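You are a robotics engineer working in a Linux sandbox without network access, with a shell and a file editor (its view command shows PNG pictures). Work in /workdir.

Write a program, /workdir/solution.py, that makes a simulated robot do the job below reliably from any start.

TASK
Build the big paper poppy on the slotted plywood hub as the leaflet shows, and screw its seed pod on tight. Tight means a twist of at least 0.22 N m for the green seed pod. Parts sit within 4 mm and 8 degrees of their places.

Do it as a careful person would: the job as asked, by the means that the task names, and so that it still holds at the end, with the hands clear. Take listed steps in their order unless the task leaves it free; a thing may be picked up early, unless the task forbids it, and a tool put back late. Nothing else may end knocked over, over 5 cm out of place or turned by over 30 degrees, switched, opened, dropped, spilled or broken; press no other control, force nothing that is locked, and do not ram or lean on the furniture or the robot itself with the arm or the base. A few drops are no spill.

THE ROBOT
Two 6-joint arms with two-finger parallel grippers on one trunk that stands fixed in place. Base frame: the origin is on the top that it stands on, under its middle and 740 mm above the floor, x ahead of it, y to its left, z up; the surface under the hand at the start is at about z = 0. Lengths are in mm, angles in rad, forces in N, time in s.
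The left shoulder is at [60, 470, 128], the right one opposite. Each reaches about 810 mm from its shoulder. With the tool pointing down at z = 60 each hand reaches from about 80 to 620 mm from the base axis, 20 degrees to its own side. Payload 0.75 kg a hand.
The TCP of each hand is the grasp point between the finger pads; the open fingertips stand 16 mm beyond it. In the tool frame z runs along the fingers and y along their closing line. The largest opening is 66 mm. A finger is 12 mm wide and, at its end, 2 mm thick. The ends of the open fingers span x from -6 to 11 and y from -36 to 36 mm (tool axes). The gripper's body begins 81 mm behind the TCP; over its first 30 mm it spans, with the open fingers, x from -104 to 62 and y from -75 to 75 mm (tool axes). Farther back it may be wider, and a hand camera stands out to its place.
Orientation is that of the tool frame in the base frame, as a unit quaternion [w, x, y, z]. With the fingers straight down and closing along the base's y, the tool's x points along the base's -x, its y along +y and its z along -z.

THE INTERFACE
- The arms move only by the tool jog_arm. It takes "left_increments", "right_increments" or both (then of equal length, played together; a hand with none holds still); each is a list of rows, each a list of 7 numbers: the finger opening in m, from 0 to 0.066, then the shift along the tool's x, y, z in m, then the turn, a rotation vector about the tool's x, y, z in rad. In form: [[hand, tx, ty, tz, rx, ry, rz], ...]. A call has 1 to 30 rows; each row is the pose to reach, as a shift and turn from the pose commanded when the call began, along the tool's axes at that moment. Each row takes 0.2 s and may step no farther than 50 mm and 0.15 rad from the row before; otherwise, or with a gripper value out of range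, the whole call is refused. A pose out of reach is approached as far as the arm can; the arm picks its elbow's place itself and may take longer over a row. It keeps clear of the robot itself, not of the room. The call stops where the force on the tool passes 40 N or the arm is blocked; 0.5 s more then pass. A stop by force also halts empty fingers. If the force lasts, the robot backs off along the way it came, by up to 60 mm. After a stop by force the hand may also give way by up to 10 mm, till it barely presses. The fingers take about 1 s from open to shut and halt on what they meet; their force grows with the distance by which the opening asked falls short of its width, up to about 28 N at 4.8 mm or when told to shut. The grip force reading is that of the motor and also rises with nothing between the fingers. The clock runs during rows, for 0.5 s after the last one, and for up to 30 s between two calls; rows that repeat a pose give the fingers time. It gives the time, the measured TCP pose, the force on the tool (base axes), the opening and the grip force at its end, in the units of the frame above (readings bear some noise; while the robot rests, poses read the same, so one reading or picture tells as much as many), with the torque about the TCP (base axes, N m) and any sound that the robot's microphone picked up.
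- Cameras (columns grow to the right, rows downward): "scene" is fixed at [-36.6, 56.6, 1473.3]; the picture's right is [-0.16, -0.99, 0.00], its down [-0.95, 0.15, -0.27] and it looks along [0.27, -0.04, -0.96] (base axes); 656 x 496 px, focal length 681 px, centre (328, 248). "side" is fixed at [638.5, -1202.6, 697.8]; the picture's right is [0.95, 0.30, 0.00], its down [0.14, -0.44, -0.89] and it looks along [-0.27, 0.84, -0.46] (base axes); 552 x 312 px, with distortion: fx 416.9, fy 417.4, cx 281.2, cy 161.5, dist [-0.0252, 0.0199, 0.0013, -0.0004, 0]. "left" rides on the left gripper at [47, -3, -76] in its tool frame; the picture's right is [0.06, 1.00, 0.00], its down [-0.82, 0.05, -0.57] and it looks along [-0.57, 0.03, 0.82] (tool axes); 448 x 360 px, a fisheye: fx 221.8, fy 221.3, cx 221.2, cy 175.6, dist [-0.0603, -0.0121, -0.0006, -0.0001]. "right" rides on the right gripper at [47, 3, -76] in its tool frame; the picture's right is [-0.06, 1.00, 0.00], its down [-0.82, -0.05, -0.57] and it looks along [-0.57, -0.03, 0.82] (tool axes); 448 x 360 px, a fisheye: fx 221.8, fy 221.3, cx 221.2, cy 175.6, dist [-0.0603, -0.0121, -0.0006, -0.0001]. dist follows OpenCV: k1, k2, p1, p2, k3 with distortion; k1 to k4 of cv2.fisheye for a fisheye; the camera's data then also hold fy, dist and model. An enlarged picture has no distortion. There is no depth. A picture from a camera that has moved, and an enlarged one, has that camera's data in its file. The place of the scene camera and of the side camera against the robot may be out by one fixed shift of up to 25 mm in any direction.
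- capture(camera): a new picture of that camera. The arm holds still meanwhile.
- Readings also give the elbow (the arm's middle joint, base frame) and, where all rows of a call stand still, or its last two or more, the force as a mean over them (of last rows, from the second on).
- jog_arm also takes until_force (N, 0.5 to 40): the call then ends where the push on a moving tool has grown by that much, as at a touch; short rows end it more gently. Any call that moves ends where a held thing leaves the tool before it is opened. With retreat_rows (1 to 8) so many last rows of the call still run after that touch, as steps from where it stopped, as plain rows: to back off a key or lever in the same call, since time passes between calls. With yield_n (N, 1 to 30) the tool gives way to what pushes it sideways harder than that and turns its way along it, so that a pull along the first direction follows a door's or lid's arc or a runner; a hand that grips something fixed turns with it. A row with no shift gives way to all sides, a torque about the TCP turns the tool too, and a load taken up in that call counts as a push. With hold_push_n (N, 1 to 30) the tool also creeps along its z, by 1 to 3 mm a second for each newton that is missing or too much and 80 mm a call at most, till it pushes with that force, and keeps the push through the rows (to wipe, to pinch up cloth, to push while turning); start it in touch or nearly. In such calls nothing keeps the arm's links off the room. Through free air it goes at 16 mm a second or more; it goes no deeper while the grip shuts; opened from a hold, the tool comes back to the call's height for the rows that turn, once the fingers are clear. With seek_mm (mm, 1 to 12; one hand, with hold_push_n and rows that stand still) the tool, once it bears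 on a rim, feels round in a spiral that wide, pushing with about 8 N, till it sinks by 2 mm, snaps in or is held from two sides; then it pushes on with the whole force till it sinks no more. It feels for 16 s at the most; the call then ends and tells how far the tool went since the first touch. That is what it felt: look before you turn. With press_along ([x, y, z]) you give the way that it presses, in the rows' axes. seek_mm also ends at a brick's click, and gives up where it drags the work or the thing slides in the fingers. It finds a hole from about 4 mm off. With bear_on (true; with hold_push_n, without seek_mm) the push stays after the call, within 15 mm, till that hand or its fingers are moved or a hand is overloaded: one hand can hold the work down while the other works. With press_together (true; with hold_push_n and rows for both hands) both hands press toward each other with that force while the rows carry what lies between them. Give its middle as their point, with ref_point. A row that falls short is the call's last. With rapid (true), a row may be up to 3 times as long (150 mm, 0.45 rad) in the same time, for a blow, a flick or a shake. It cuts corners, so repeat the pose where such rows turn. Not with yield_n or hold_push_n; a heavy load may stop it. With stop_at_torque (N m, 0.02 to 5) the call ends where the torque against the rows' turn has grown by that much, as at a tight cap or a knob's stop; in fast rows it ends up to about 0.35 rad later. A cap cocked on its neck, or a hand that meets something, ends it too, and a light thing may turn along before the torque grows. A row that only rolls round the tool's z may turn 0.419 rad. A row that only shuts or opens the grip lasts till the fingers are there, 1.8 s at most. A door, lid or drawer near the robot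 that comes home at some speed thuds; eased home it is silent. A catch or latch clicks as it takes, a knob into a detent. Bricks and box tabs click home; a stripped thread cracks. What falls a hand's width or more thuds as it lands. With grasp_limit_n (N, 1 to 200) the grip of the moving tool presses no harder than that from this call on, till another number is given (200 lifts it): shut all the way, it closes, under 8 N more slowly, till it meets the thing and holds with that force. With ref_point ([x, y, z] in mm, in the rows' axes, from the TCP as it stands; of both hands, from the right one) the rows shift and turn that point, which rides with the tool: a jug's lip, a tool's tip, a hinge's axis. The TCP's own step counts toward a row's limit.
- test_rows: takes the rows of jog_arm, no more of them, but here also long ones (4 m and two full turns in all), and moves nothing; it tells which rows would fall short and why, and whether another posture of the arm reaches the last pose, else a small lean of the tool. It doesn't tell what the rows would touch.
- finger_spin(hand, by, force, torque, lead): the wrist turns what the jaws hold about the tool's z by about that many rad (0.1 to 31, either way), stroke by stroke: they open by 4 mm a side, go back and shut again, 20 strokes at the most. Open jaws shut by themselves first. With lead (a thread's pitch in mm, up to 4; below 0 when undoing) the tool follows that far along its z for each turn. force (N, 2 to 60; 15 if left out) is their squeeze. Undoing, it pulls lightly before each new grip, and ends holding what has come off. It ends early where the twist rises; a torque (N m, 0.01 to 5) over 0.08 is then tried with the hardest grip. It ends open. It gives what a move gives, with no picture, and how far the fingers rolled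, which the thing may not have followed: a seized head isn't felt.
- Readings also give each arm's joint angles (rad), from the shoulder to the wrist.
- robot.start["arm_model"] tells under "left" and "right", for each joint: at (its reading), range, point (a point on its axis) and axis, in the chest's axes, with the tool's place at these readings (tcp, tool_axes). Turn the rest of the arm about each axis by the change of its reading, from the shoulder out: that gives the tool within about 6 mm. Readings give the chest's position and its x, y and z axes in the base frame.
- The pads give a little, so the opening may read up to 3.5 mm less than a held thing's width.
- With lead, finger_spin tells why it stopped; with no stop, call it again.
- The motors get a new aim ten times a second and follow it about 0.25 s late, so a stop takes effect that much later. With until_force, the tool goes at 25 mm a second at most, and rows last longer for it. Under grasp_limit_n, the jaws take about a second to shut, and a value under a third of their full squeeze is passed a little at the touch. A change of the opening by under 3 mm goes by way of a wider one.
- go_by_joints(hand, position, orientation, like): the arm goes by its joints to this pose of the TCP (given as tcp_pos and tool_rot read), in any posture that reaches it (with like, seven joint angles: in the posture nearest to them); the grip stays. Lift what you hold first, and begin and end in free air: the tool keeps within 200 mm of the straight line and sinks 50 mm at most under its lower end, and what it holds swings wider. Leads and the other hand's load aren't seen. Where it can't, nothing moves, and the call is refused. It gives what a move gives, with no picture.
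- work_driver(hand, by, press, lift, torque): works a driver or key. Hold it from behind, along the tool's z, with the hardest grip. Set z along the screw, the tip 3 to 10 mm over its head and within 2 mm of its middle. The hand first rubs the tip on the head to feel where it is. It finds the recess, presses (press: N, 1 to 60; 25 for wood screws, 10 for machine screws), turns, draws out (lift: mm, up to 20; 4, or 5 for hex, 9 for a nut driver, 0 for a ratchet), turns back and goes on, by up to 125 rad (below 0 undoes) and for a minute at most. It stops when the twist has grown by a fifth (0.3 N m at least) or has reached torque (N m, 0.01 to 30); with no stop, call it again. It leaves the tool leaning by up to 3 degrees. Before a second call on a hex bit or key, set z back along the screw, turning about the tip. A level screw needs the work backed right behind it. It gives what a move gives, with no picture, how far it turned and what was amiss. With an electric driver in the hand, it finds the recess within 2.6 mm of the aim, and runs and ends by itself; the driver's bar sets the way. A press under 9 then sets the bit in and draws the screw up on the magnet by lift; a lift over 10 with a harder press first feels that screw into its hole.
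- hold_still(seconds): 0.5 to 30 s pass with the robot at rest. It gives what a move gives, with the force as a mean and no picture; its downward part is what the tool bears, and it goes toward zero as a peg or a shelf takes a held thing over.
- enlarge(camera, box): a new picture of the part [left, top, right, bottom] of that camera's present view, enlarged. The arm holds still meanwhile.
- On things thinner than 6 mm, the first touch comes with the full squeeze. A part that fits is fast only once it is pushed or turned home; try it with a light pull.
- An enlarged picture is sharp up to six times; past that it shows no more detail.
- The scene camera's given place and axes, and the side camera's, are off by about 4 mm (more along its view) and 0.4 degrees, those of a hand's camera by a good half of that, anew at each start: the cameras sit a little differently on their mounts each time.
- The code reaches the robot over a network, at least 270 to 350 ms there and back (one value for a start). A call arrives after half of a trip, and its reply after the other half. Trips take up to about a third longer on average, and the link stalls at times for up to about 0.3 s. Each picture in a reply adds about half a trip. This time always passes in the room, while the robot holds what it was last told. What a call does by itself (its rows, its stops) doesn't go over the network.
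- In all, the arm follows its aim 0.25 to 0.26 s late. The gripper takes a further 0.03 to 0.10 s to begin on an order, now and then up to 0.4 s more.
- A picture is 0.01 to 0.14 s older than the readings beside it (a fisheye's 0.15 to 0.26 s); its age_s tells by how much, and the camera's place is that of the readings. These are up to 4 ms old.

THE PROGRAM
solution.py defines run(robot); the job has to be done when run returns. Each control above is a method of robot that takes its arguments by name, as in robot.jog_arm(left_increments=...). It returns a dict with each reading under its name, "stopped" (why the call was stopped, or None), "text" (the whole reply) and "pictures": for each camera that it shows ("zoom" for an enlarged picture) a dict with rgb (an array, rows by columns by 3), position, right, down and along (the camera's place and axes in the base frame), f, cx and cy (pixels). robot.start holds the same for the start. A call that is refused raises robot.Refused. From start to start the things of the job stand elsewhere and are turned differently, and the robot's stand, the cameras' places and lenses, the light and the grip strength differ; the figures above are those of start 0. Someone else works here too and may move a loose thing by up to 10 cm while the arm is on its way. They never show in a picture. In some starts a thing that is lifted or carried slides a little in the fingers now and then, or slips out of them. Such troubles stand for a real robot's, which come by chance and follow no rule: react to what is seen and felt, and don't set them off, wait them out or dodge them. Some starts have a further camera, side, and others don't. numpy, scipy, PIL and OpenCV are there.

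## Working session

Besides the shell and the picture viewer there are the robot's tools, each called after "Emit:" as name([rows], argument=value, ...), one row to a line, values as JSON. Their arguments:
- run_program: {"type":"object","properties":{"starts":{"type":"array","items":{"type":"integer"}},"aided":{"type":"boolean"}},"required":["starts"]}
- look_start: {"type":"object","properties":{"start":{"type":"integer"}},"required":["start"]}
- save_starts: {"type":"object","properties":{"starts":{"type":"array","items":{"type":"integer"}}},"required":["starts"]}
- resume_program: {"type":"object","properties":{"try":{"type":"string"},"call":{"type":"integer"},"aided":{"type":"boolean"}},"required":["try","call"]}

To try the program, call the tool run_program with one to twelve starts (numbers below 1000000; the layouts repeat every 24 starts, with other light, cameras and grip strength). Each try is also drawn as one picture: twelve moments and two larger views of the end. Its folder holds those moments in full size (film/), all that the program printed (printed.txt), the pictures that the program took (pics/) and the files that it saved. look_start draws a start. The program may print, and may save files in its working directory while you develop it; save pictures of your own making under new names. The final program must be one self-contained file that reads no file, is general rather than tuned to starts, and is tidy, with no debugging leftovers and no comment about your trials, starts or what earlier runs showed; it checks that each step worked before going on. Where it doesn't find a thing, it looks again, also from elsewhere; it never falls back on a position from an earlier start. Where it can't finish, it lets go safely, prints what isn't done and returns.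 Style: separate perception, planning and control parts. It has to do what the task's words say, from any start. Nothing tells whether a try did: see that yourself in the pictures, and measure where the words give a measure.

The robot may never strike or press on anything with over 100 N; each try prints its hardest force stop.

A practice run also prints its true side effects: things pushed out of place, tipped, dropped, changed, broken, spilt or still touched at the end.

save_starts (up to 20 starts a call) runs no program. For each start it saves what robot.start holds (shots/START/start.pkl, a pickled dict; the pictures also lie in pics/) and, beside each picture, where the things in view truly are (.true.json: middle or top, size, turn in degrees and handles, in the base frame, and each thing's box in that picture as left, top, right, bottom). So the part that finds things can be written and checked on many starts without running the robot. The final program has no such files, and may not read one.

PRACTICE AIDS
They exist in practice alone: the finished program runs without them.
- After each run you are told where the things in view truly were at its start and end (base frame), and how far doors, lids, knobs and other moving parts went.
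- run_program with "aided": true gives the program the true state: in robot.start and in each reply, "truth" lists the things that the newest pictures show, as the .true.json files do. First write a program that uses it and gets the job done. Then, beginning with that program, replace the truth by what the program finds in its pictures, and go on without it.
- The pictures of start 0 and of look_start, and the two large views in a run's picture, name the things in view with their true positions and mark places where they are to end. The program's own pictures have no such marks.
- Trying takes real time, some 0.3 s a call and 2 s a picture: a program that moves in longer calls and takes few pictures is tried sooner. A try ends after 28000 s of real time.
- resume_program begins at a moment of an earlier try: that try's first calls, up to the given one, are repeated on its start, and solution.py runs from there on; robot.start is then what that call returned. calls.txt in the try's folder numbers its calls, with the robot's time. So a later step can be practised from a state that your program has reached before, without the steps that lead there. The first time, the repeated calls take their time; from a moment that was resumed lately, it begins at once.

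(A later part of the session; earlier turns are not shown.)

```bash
        arm.close_in(shift(z=above) @ tool, (PAD_X, 0, 12), 1.1)
        arm.sink(arm.pose[2, 3] - tool[2, 3], 5)
        arm.grip(0)
        if abs(arm.gap - grasp.width) > 4:
            raise Setback(f"the fingers missed the {NAMES[part.kind]}")
        self.grip = inverse(arm.pose) @ part.pose
        self.grip[1, 3] -= carry(self.grip, carry(grasp.tool, (PAD_X, 0, 12)))[1]
        arm.rise(HOVER, 8)
        if part.kind != "hub":
            self.measure_grip(arm, True)

    def let_go(self, arm):
        arm.grip(self.move.grasp.opening)
        self.move.part.pose, self.grip = arm.pose @ self.grip, None
        arm.rise(HOVER + 5, 8)

    def put_down(self, arm, goal):
        self.hover(arm, goal @ inverse(self.grip))
        if self.move.part.kind != "hub":
            self.measure_grip(arm, True)
        tool = goal @ inverse(self.grip)
        arm.glide(shift(z=20) @ tool)
        arm.close_in(shift(z=9) @ tool, (0, 0, 0), 3.0, 2)
        arm.sink(arm.pose[2, 3] - tool[2, 3] + 1.5)
        self.let_go(arm)
        self.move.part.pose = goal

    # ---- fitting

    def seat_pose(self):
        """The held part's pose when it is home; ring and pod keep the turn that was planned."""
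        kind, pose = PLACES[self.move.place]
        seat = self.world.hub.pose @ pose
        return seat if kind in BLADES else frame(self.move.goal[:3, :3], seat[:3, 3])

    def offset(self, arm):
        """Where the held part is, seen from its seat."""
        return (inverse(self.seat_pose()) @ arm.pose @ self.grip)[:3, 3]

    def measure_both(self, arm):
        """Measure the held part and the hub in one picture; gives the part's offset from its seat."""
        kind = self.move.part.kind
        view = self.eyes.from_hand(arm, carry(self.world.hub.pose, (0, 0, HUB_TOP)) / 2 + (arm.pose @ self.grip)[:3, 3] / 2, 72)
        cover_part(view, kind, view.tool @ self.grip)
        self.measure_flower(view, 3)
        return (inverse(self.seat_pose()) @ view.tool @ self.grip)[:3, 3]

    def line_up(self, arm, height):
        """Bring the held part to a height straight above its seat."""
        for _ in range(3):
            arm.close_in(shift(z=height) @ self.seat_pose() @ inverse(self.grip), self.grip[:3, 3], 0.6)
            if np.linalg.norm(self.measure_both(arm)[:2]) < 0.75:
                break

    def fit_in(self, arm):
        """Lower the held part into its slot or onto the stud, and press it home."""
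        kind = self.move.part.kind
        rim, inside, home, force = FITS[kind]
        for _ in range(4):
            self.hover(arm, self.seat_pose() @ inverse(self.grip), rim + 22)
            self.measure_grip(arm, True)
            self.measure_grip(arm, False)
            self.measure_both(arm)
            arm.glide(shift(z=rim + 14) @ self.seat_pose() @ inverse(self.grip))
            self.line_up(arm, rim + 4)
            arm.sink(self.offset(arm)[2] - rim + 8)
            if self.offset(arm)[2] > inside:
                arm.seek(4, 8)
            if self.offset(arm)[2] <= inside:
                break
            arm.rise(18, 6)
        else:
            raise Setback(f"the {NAMES[kind]} won't go in")
        if kind != "pod":
            arm.glide(shift(z=-self.offset(arm)[2]) @ arm.pose, 3, learn=False)
            for _ in range(4):
                before = self.offset(arm)[2]
                arm.bear_down(force)
                if before - self.offset(arm)[2] < 0.5 and self.offset(arm)[2] < home:
                    break
        self.let_go(arm)

    def confirm(self, arm, part, place):
        """See that a part sits in its place, and only then count it as fitted."""
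        world = self.world
        world.fitted.add(place)
        world.loose.remove(part)
        view = self.eyes.from_hand(arm, carry(world.hub.pose @ PLACES[place][1], (5 * (part.kind in BLADES), 0, 20)), 85)
        self.measure_flower(view, 6)
        seat = world.hub.pose @ PLACES[place][1]
        doubt = (0.03, 0.05, 0.02, 0.7, 0.7, 5) if part.kind in BLADES else (0.02, 0.02, LEVEL, 0.7, 0.7, 5)
        fit = refine(view, fitted_outline(place, world.fitted), seat @ shift(z=8 * (part.kind == "pod")), doubt, 3)
        miss = difference(seat, fit.pose)
        note("confirm", place, miss, fit)
        if part.kind != "pod" and (fit.share < 0.5 or np.linalg.norm(miss[3:]) > 3 or np.linalg.norm(miss[:3]) > 6.5 * DEG):
            world.fitted.remove(place)
            world.loose.append(part)
            part.pose = fit.pose
            raise Setback(f"the {NAMES[part.kind]} doesn't sit right")

    # ---- screwing

    def pod_height(self, arm, height):
        """Measure the flower and how far the pod stands above its seat; gives the pod's pose."""
        seat = self.world.hub.pose @ PLACES["pod"][1]
        view = self.eyes.from_hand(arm, carry(seat, (0, 0, 15 + height)), 34)
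        fit = refine(view, pod_outline, seat @ shift(z=height), (LEVEL, LEVEL, LEVEL, 3, 3, 3), 4)
        if fit.share < 0.55:
            raise Setback("the seed pod isn't on the stud")
        return fit.pose

    def screw(self):
        """Turn the pod down stroke by stroke, bearing on it so that the hub stays put, until it is tight."""
        world = self.world
        arm = min(self.arms.values(), key=lambda arm: np.linalg.norm(arm.kin.shoulder - world.hub.pose[:3, 3]))
        self.find_flower(arm)

        def over(pod, roll):
            outward = pod[:3, 3] - arm.kin.shoulder
            return frame(rot_z(np.arctan2(outward[1], outward[0]) - roll) @ DOWN, pod[:3, 3] + (0, 0, 25))

        arm.opening = 48
        pod = world.hub.pose @ PLACES["pod"][1] @ shift(z=8)
        self.hover(arm, over(pod, -2.75))
        for stroke in range(16):
            pod = self.pod_height(arm, pod[2, 3] - world.hub.pose[2, 3] - PLACES["pod"][1][2, 3])
            world.hub.pose[:2, 3] = pod[:2, 3]
            height = pod[2, 3] - world.hub.pose[2, 3] - PLACES["pod"][1][2, 3]
            if stroke == 0:
                arm.glide(shift(z=24) @ over(pod, -2.75))
                arm.close_in(shift(z=14) @ over(pod, -2.75), (0, 0, 8), 1.0)
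                arm.sink(14, 5)
            arm.close_in(over(pod, -2.75), (0, 0, 8), 0.8, 4)
            arm.grip(0)
            if abs(arm.gap - 32) > 4:
                raise Setback("the fingers missed the seed pod")
            arm.bear_down(5 if stroke < 2 else 12)
            start = arm.angles[5]
            stopped = arm.roll(5.5, 0.4 if height > 2.5 else 0.2, 1.1, stop_at_torque=0.25)
            note("stroke", stroke, height, arm.angles[5] - start, arm.moment[2], arm.force)
            arm.relax()
            if stopped and arm.angles[5] < 2.2:
                arm.bear_down(20)
                start = arm.angles[5]
                stopped = arm.roll(0.7, 0.05, stop_at_torque=0.36)
                note("tighten", stopped, arm.angles[5] - start, arm.moment[2], arm.force)
                self.tight = stopped or abs(arm.moment[2]) > self.TIGHT + 0.15
                arm.relax()
            arm.grip(48)
            if self.tight:
                break
            arm.roll(-2.75 - arm.angles[5])
            arm.relax()
        pod = self.pod_height(arm, height)
        note("pod", pod[2, 3] - world.hub.pose[2, 3])
        arm.rise(HOVER + 10, 8)

    # ---- the whole

    def make_move(self):
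        """Plan a move, look closely at its part, plan again, and carry the move out."""
        inspected = []
        while True:
            move = self.planner.next_move()
            if move is None:
                raise Setback("no arm can get on from here")
            if move.part in inspected:
                break
            self.inspect(move)
            inspected.append(move.part)
        self.move, arm = move, self.arms[move.side]
        self.pick_up(arm, move.part, move.grasp)
        self.move = self.planner.onward(move, self.grip) or move
        if self.move.place is None:
            self.put_down(arm, self.move.goal)
        else:
            self.fit_in(arm)
            self.confirm(arm, move.part, self.move.place)
        self.move = None

    def recover(self):
        """After a setback: put down what is still held, and get the hand clear."""
        move = self.move
        if move is not None:
            arm = self.arms[move.side]
            self.planner.failures.update([move.part, move.place, (move.side, move.part, id(move.grasp))])
            if self.grip is not None and abs(arm.gap - move.grasp.width) < 6:
                arm.rise(20, 6)
                aside = move if move.part.kind == "hub" else self.planner.onward(move._replace(place=None, goal=move.part.pose), self.grip)
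                self.move = aside or move._replace(goal=move.part.pose)
                self.put_down(arm, self.move.goal)
            elif self.grip is not None:
                self.world.forget(move.part)
        self.move, self.grip = None, None
        for arm in self.arms.values():
            if arm.pose[2, 3] < 110:
                arm.grip(max(arm.opening, min(arm.gap + 12, WIDE_OPEN)))
                arm.rise(HOVER, 8)

    def step(self):
        self.survey()
        if not self.calibrated:
            self.calibrate()
        elif self.world.open_places():
            self.make_move()
        else:
            self.screw()

    def build(self):
        for arm in self.arms.values():
            arm.resync()
        self.world.map_fixtures(self.rig.view("scene", self.robot.start["pictures"]["scene"]))
        self.work()

    def work(self):
        setbacks = 0
        while not self.tight and setbacks < 8:
            try:
                self.step()
            except Setback as setback:
                print("Setback:", setback)
                setbacks += 1
                self.recover()
        for arm in self.arms.values():
            self.park(arm)


def run(robot):
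    Builder(robot).build()
EOF
python3 - <<'EOF'
s=open('/workdir/dev/src/50_job.py').read()
s=s.replace('''class Builder:''','''NAMES = {"large": "large petal", "small": "small petal", "ring": "stamen ring", "pod": "seed pod", "hub": "hub"}
# Heights above its seat at which a part meets the rim, has surely gone in and is home; the force that sends it home.
FITS = {"large": (16.0, 12.5, 2.0, 10), "small": (16.0, 12.5, 2.0, 10), "ring": (22.0, 18.5, 2.0, 4), "pod": (10.0, 9.0, 9.0, 4)}


class Builder:''')
open('/workdir/dev/src/50_job.py','w').write(s)
s=open('/workdir/dev/src/29_sight.py').read()
s+='''

def arm_hulls(kinematics, angles):
    """Convex clouds that take in an arm's foot, links and hand."""
    shoulder, elbow, wrist = kinematics.joints_at(angles)
    ball = np.r_[drum(42, -35, 35, 8), circle(55, 0, 8)]
    hand = carry(kinematics.forward(angles), np.concatenate([block(*box) for box in HAND_BOXES] + [finger_hull(WIDE_OPEN, 1), finger_hull(WIDE_OPEN, -1)]))
    return [drum(ARM_FOOT, 0, 20) + shoulder * (1, 1, 0), np.r_[ball + shoulder, ball + elbow], np.r_[ball + elbow, ball + wrist], hand]
'''
open('/workdir/dev/src/29_sight.py','w').write(s)
EOF
cat > hooks.py <<'EOF'


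# ---------------------------------------------------------------- dev-only tracing
import traceback
_B=[None];_K=[0];_VIEWS=[]
def clock():
    return max(a.reply.get('clock',0) for a in _B[0].arms.values()) if _B[0] else 0
def fmt(x):
    if isinstance(x,Fit): return 'sh%.2f/%d'%(x.share,x.count)
    if isinstance(x,np.ndarray): return P(x) if x.shape==(4,4) else D(x) if x.shape==(6,) else str(x.round(1))
    if isinstance(x,(float,np.floating)): return '%.2f'%x
    return str(x)
_LOG=[]
def log(*a):
    with open('log.txt','a') as f: f.write('%4d '%clock()+' '.join(map(fmt,a))+'\n')
note=log
_TRUTH=[[]]
class Spy:
    def __init__(s,r,start=None): s._r=r;s.start=start or r.start;s.Refused=r.Refused;s.n=0
    def __getattr__(s,n):
        f=getattr(s._r,n)
        def g(**k):
            r=f(**k);s.n+=1
            if r.get('truth'): _TRUTH[0]=truth_things(r)
            extra=[l for l in r.get('text','').split('\n') if l and not l.startswith(('left_','right_','chest','clock'))]
            if n in('jog_arm','go_by_joints') and (r.get('stopped') or extra): log('   robot:',str(r.get('stopped'))[:80],' / '.join(extra)[:260])
            return r
        return g
def nearest_truth(kind,pose):
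    c=[truth_pose(t) for t in _TRUTH[0] if kind in t['name'] and 'board' not in t['name']]
    if not c: return ''
    b=min(c,key=lambda q:distance(q,pose));return 'T'+P(b)
_refine=refine
def refine(view,outline,pose,doubt,reach):
    f=_refine(view,outline,pose,doubt,reach);_K[0]+=1;who=sys._getframe(1).f_code.co_name;who2=sys._getframe(2).f_code.co_name
    name='f%03d_%s'%(_K[0],who2 if who.startswith(('fit_petal',)) else who)
    draw(view,name,[(outline,pose,(0,255,255)),(outline,f.pose,(255,0,255))]);log('   ',name,f,P(f.pose),'d',difference(pose,f.pose));return f
import sys
def wrap_method(cls,name,after=None,before=None):
    f=getattr(cls,name)
    def g(self,*a,**k):
        if before: before(self,*a,**k)
        r=f(self,*a,**k)
        if after: after(self,r,*a,**k)
        return r
    setattr(cls,name,g)
def mv(m): return 'None' if m is None else '%s %s %s->%s %s cost %.1f lean %.0f'%(m.side,m.part.kind,P(m.part.pose),m.place,P(m.goal),m.cost,np.degrees(np.arccos(-m.grasp.tool[2,2])))
wrap_method(Planner,'next_move',lambda s,r:log('PLAN',mv(r)))
wrap_method(Planner,'onward',lambda s,r,m,g:log('  onward',None if r is None else (r.place,r.goal[:2,3].round()),'grip',difference(inverse(m.grasp.tool),g)))
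wrap_method(Builder,'inspect',lambda s,r,m:log('  inspected',P(m.part.pose),nearest_truth(m.part.kind,m.part.pose)))
wrap_method(Builder,'measure_both',lambda s,r,a:log('  offset',r,'kin',s.offset(a)))
wrap_method(Builder,'let_go',lambda s,r,a:0,lambda s,a:log('  let go',s.offset(a) if s.move.place is not None else '',a.force))
wrap_method(Arm,'grip',lambda s,r,o:log('  gap',s.gap,s.reply[s.side+'_gripper_force']) if o==0 else 0)
wrap_method(Rig,'calibrate',lambda s,r,h:log('CAL',r[0],r[1],*[(s.joint_errors[x]/DEG).round(1).tolist() for x in SIDES],nearest_truth('hub',r[0])))
def _held(s,tag): 
    b=_B[0];log('  '+tag,b.offset(s) if b.grip is not None and b.move.place is not None else P(s.pose),s.force)
for _n in('sink','seek','bear_down'): wrap_method(Arm,_n,lambda s,r,*a,_n=_n,**k:_held(s,_n))
_ci=Arm.close_in
def close_in(self,goal,point,within,tries=5):
    ms=[];send=self.send
    def spy(c): send(c);ms.append((carry(self.pose,point)-carry(goal,point)).round(1).tolist())
    self.send=spy
    try: _ci(self,goal,point,within,tries)
    finally: del self.send
    log('  close_in',*ms)
Arm.close_in=close_in
_S=[0]
def _rev(s,r,view):
    _S[0]+=1;c=Chart(view,World.LOW,World.HIGH);parts=[s.hub]*(s.hub is not None)+s.loose
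    items=[(s.figure(p),p.pose) for p in parts]+[(board_figure(b.half),b.pose) for b in s.boards]+([([Patch(leaflet_face(),'card',True)],s.leaflet)] if s.leaflet is not None else [])
    Image.fromarray(chart_image(c.material,c,items)).save('s%02d.png'%_S[0]);log('SURVEY',_S[0],'missing',s.missing(),'hub',s.hub.pose if s.hub else None)
wrap_method(World,'review',_rev)
def snapshot(b):
    robot=b.robot;holders=[b,b.eyes,*b.arms.values()]
    for h in holders: h.robot=None
    rep={s:a.reply for s,a in b.arms.items()}
    for a in b.arms.values(): a.reply={k:v for k,v in a.reply.items() if k!='pictures'}
    def plainify(o):
        if isinstance(o,(Builder,Rig,World,Planner,Eyes,Arm,Kinematics,Part,Board)): return None
    import io
    class Pk(pickle.Pickler):
        def persistent_id(s,o): return o.__name__ if isinstance(o,type) and globals().get(o.__name__) is o and o.__name__ not in('Counter','Rotation') else None
    try:
        with open('state%04d.pkl'%(robot.n+_N0[0]),'wb') as f: Pk(f).dump((b,robot.start))
    except Exception as e: log('snapshot failed',e)
    for h in holders: h.robot=robot
    log('STEP call',robot.n+_N0[0],'fitted',sorted(map(str,b.world.fitted)))
def restore(path):
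    class Up(pickle.Unpickler):
        def persistent_load(s,n): return globals()[n]
    return Up(open(path,'rb')).load()
_N0=[0]
wrap_method(Builder,'step',None,snapshot)
_print=print
def print(*a): _print('%d'%clock(),*a);log('PRINT',*a)
RESUME=None
def run(robot):
    try:
        if RESUME:
            b,start=restore(RESUME);spy=Spy(robot,start);_N0[0]=int(RESUME[-8:-4]);_B[0]=b
            for h in [b,b.eyes,*b.arms.values()]: h.robot=spy
            b.work()
        else:
            b=Builder(Spy(robot));_B[0]=b;b.build()
        print('end fitted',len(b.world.fitted),'tight',b.tight)
    except Exception:
        print(traceback.format_exc()[-1200:])
EOF
./build.sh dbg.py hooks.py
```

```text
2140 ../solution.py
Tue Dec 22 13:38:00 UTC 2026
```

Emit:
run_program(starts=[7,10], aided=true)

```text
start 7: the program ran to its end; ended at 1100 s after 546 calls; force stops 1, the hardest at 43 N; side effects: none; picture: runs/021_start7/film.png
truly, at the start (base frame, mm): slotted plywood hub middle [385.0, 59.0, 30.0], turned -174.0 degrees; large red petal middle [297.0, 477.0, 8.0], turned -12.0 degrees; large red petal middle [588.0, 440.0, 8.0], turned -174.0 degrees; large red petal middle [95.0, 219.0, 8.0], turned 167.0 degrees; large red petal middle [466.0, 252.0, 36.0], turned 92.0 degrees; small orange petal middle [123.0, -144.0, 9.0], turned -124.0 degrees; small orange petal middle [472.0, -165.0, 22.0], turned 136.0 degrees; small orange petal middle [270.0, -391.0, 9.0], turned -15.0 degrees; small orange petal middle [432.0, -416.0, 9.0], turned 130.0 degrees; black stamen ring middle [176.0, 12.0, 6.0], turned -5.0 degrees; green seed pod middle [516.0, -32.0, 15.0], turned -140.0 degrees; small petal board middle [354.0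, -204.0, 14.0], turned -90.0 degrees; large petal board middle [379.0, 269.0, 14.0], turned -88.0 degrees; leaflet middle [686.0, 7.0, 133.0], turned -83.0 degrees
truly, at the end (base frame, mm): slotted plywood hub middle [249.0, 33.0, 30.0], turned -174.0 degrees; large red petal middle [144.0, 22.0, 30.0], turned -174.0 degrees; large red petal middle [261.0, -73.0, 30.0], turned -84.0 degrees; large red petal middle [355.0, 44.0, 30.0], turned 6.0 degrees; large red petal middle [238.0, 138.0, 30.0], turned 96.0 degrees; small orange petal middle [296.0, 89.0, 47.0], turned 51.0 degrees; small orange petal middle [306.0, -13.0, 47.0], turned -39.0 degrees; small orange petal middle [193.0, 79.0, 47.0], turned 141.0 degrees; small orange petal middle [203.0, -24.0, 47.0], turned -129.0 degrees; black stamen ring middle [250.0, 33.0, 45.0], turned 161.0 degrees; green seed pod middle [249.0, 33.0, 73.0], turned 171.0 degrees
174 Setback: the left arm stopped: stopped in row 6 (left hand): the force on the tool passed its limit at 43 N (the readings are from after the stop); the commanded pose is now the measured one
795 Setback: the stamen ring has moved
963 Setback: the seed pod isn't on the stud
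988 Setback: the seed pod isn't on the stud
1014 Setback: the seed pod isn't on the stud
1039 Setback: the seed pod isn't on the stud
1064 Setback: the seed pod isn't on the stud
1089 Setback: the seed pod isn't on the stud
1099 end fitted 10 tight False

start 10: the program ran to its end; ended at 592 s after 283 calls; force stops 0; side effects: none; picture: runs/021_start10/film.png
truly, at the start (base frame, mm): slotted plywood hub middle [370.0, 5.0, 30.0], turned 92.0 degrees; large red petal middle [274.0, 444.0, 10.0], turned -16.0 degrees; large red petal middle [544.0, 539.0, 8.0], turned 36.0 degrees; large red petal middle [281.0, 197.0, 23.0], turned 102.0 degrees; large red petal middle [451.0, 287.0, 17.0], turned -144.0 degrees; small orange petal middle [171.0, -120.0, 9.0], turned -36.0 degrees; small orange petal middle [465.0, -164.0, 17.0], turned -177.0 degrees; small orange petal middle [218.0, -341.0, 9.0], turned 102.0 degrees; small orange petal middle [390.0, -406.0, 9.0], turned -103.0 degrees; black stamen ring middle [76.0, 182.0, 6.0], turned 25.0 degrees; green seed pod middle [496.0, 60.0, 15.0], turned 73.0 degrees; small petal board middle [354.0, -204.0, 14.0], turned -90.0 degrees; large petal board middle [359.0, 306.0, 14.0], turned -87.0 degrees; leaflet middle [671.0, 129.0, 133.0], turned -96.0 degrees
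truly, at the end (base frame, mm): slotted plywood hub middle [342.0, 243.0, 50.0], turned 146.0 degrees; large red petal middle [254.0, 300.0, 61.0], turned 146.0 degrees; large red petal middle [284.0, 496.0, 8.0], turned 39.0 degrees; large red petal middle [401.0, 330.0, 42.0], turned 57.0 degrees; large red petal middle [284.0, 155.0, 59.0], turned -124.0 degrees; small orange petal middle [114.0, -156.0, 9.0], turned 159.0 degrees; small orange petal middle [465.0, -164.0, 17.0], turned -177.0 degrees; small orange petal middle [218.0, -341.0, 9.0], turned 102.0 degrees; small orange petal middle [390.0, -406.0, 9.0], turned -103.0 degrees; black stamen ring middle [76.0, 182.0, 6.0], turned 25.0 degrees; green seed pod middle [496.0, 60.0, 15.0], turned 73.0 degrees
436 Setback: the large petal doesn't sit right
503 Setback: the hub isn't where it was
516 Setback: the hub isn't where it was
530 Setback: the hub isn't where it was
544 Setback: the hub isn't where it was
557 Setback: the hub isn't where it was
571 Setback: the hub isn't where it was
584 Setback: the hub isn't where it was
592 end fitted 3 tight False
```

```bash
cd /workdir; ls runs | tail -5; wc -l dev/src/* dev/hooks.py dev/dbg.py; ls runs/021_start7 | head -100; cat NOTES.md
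```

```text
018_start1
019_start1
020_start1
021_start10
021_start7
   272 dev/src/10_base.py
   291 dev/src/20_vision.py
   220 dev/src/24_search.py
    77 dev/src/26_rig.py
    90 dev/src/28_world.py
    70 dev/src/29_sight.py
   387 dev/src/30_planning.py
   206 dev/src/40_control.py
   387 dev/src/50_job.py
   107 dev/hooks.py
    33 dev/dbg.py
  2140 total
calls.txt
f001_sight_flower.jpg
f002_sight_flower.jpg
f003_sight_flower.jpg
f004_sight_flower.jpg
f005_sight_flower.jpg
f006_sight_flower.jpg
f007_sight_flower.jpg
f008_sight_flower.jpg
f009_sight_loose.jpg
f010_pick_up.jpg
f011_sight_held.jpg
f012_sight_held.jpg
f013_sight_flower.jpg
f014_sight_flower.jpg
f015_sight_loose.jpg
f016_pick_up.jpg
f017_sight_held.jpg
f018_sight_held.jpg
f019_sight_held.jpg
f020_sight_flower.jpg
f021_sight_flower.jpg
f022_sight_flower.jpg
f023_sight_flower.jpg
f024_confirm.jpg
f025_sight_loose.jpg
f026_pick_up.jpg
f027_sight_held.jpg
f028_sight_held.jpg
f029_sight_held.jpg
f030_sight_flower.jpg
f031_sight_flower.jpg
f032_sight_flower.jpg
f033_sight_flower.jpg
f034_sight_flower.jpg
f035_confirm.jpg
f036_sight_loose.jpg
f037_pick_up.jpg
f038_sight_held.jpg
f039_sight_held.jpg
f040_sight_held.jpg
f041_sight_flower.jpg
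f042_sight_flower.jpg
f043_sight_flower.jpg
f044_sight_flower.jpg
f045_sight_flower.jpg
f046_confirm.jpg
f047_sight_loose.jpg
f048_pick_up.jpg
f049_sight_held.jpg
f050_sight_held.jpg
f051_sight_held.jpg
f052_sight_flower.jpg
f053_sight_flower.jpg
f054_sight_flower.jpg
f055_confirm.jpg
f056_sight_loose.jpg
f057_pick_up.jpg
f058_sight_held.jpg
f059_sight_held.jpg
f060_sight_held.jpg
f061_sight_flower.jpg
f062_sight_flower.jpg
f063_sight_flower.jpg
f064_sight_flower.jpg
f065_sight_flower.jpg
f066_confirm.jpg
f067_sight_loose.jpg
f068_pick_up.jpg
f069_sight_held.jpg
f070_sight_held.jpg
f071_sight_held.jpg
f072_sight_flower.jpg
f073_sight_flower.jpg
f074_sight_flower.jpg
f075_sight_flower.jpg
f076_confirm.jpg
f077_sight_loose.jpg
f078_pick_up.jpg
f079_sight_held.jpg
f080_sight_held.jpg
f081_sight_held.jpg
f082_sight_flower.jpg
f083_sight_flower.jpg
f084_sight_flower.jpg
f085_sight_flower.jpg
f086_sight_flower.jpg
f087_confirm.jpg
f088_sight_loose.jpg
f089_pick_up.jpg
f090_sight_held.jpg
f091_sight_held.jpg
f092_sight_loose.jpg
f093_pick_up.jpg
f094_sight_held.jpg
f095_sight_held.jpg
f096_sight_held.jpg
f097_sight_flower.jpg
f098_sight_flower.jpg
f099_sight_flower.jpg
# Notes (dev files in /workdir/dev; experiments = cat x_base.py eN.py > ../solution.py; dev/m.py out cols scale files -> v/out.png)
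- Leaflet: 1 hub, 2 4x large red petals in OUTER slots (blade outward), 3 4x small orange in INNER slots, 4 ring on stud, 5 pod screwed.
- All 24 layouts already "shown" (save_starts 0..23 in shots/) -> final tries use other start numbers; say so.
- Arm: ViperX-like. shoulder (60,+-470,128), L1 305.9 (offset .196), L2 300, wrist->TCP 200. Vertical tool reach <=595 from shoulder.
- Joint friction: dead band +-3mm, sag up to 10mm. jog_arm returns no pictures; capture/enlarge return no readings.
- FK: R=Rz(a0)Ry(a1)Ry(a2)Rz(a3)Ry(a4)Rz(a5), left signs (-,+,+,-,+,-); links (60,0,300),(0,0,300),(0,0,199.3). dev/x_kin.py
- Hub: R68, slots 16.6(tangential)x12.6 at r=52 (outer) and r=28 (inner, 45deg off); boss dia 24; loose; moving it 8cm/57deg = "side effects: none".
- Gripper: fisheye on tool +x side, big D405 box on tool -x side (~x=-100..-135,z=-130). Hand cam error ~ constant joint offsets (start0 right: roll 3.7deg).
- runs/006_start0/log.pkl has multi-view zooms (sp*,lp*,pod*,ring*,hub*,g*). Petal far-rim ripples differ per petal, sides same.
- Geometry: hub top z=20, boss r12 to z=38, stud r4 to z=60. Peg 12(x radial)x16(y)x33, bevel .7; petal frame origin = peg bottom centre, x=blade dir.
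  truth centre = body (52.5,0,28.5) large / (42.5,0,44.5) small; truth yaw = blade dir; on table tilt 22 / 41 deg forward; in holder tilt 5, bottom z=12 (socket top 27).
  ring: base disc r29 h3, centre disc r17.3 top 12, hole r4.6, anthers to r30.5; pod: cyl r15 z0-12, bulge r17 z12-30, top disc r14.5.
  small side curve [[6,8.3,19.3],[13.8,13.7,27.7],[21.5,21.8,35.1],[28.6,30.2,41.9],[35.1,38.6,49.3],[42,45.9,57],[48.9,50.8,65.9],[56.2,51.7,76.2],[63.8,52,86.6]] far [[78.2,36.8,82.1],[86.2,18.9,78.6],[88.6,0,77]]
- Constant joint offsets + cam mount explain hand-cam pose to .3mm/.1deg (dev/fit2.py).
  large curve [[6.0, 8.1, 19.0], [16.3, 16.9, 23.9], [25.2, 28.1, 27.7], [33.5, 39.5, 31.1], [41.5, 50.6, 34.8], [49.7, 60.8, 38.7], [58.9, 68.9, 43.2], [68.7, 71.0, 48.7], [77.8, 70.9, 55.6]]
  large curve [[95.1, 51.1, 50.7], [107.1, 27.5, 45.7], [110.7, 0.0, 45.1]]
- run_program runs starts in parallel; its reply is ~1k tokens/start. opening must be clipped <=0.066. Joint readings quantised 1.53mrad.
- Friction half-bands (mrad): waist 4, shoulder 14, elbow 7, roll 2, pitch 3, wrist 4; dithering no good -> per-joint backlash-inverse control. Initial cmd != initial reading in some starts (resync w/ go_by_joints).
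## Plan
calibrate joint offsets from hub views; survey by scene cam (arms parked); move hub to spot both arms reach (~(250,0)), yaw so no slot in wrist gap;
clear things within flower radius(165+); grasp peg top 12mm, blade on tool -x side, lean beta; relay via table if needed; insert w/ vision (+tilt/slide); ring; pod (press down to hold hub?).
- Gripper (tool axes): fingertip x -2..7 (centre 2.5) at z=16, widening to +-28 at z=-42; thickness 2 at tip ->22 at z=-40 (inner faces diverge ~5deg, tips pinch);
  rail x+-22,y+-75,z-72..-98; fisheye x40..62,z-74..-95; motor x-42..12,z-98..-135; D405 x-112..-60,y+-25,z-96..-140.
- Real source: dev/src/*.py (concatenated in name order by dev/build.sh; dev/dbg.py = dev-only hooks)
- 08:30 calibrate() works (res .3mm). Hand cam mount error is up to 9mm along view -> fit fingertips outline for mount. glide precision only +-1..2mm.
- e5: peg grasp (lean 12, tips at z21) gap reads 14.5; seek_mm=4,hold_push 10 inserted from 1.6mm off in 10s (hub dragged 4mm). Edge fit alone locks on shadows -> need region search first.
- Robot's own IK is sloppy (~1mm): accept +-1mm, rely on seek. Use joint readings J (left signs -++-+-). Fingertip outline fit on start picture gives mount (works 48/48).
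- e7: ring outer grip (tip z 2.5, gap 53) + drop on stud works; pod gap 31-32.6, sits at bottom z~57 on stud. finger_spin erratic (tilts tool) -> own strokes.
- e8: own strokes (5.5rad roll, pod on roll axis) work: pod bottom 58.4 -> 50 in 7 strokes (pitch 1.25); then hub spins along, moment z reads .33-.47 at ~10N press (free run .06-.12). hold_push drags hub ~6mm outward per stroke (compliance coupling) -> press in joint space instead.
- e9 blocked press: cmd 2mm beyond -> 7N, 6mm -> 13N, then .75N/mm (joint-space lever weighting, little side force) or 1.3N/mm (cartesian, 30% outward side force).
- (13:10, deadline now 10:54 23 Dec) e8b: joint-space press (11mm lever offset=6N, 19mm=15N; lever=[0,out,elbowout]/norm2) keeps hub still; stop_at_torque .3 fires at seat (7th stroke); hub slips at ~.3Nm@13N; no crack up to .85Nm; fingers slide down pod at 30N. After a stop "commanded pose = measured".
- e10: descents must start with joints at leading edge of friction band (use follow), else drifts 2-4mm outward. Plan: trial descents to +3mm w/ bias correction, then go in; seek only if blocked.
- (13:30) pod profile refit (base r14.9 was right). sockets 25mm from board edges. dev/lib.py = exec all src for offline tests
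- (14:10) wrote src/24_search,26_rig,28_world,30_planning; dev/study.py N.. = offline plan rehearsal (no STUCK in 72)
```

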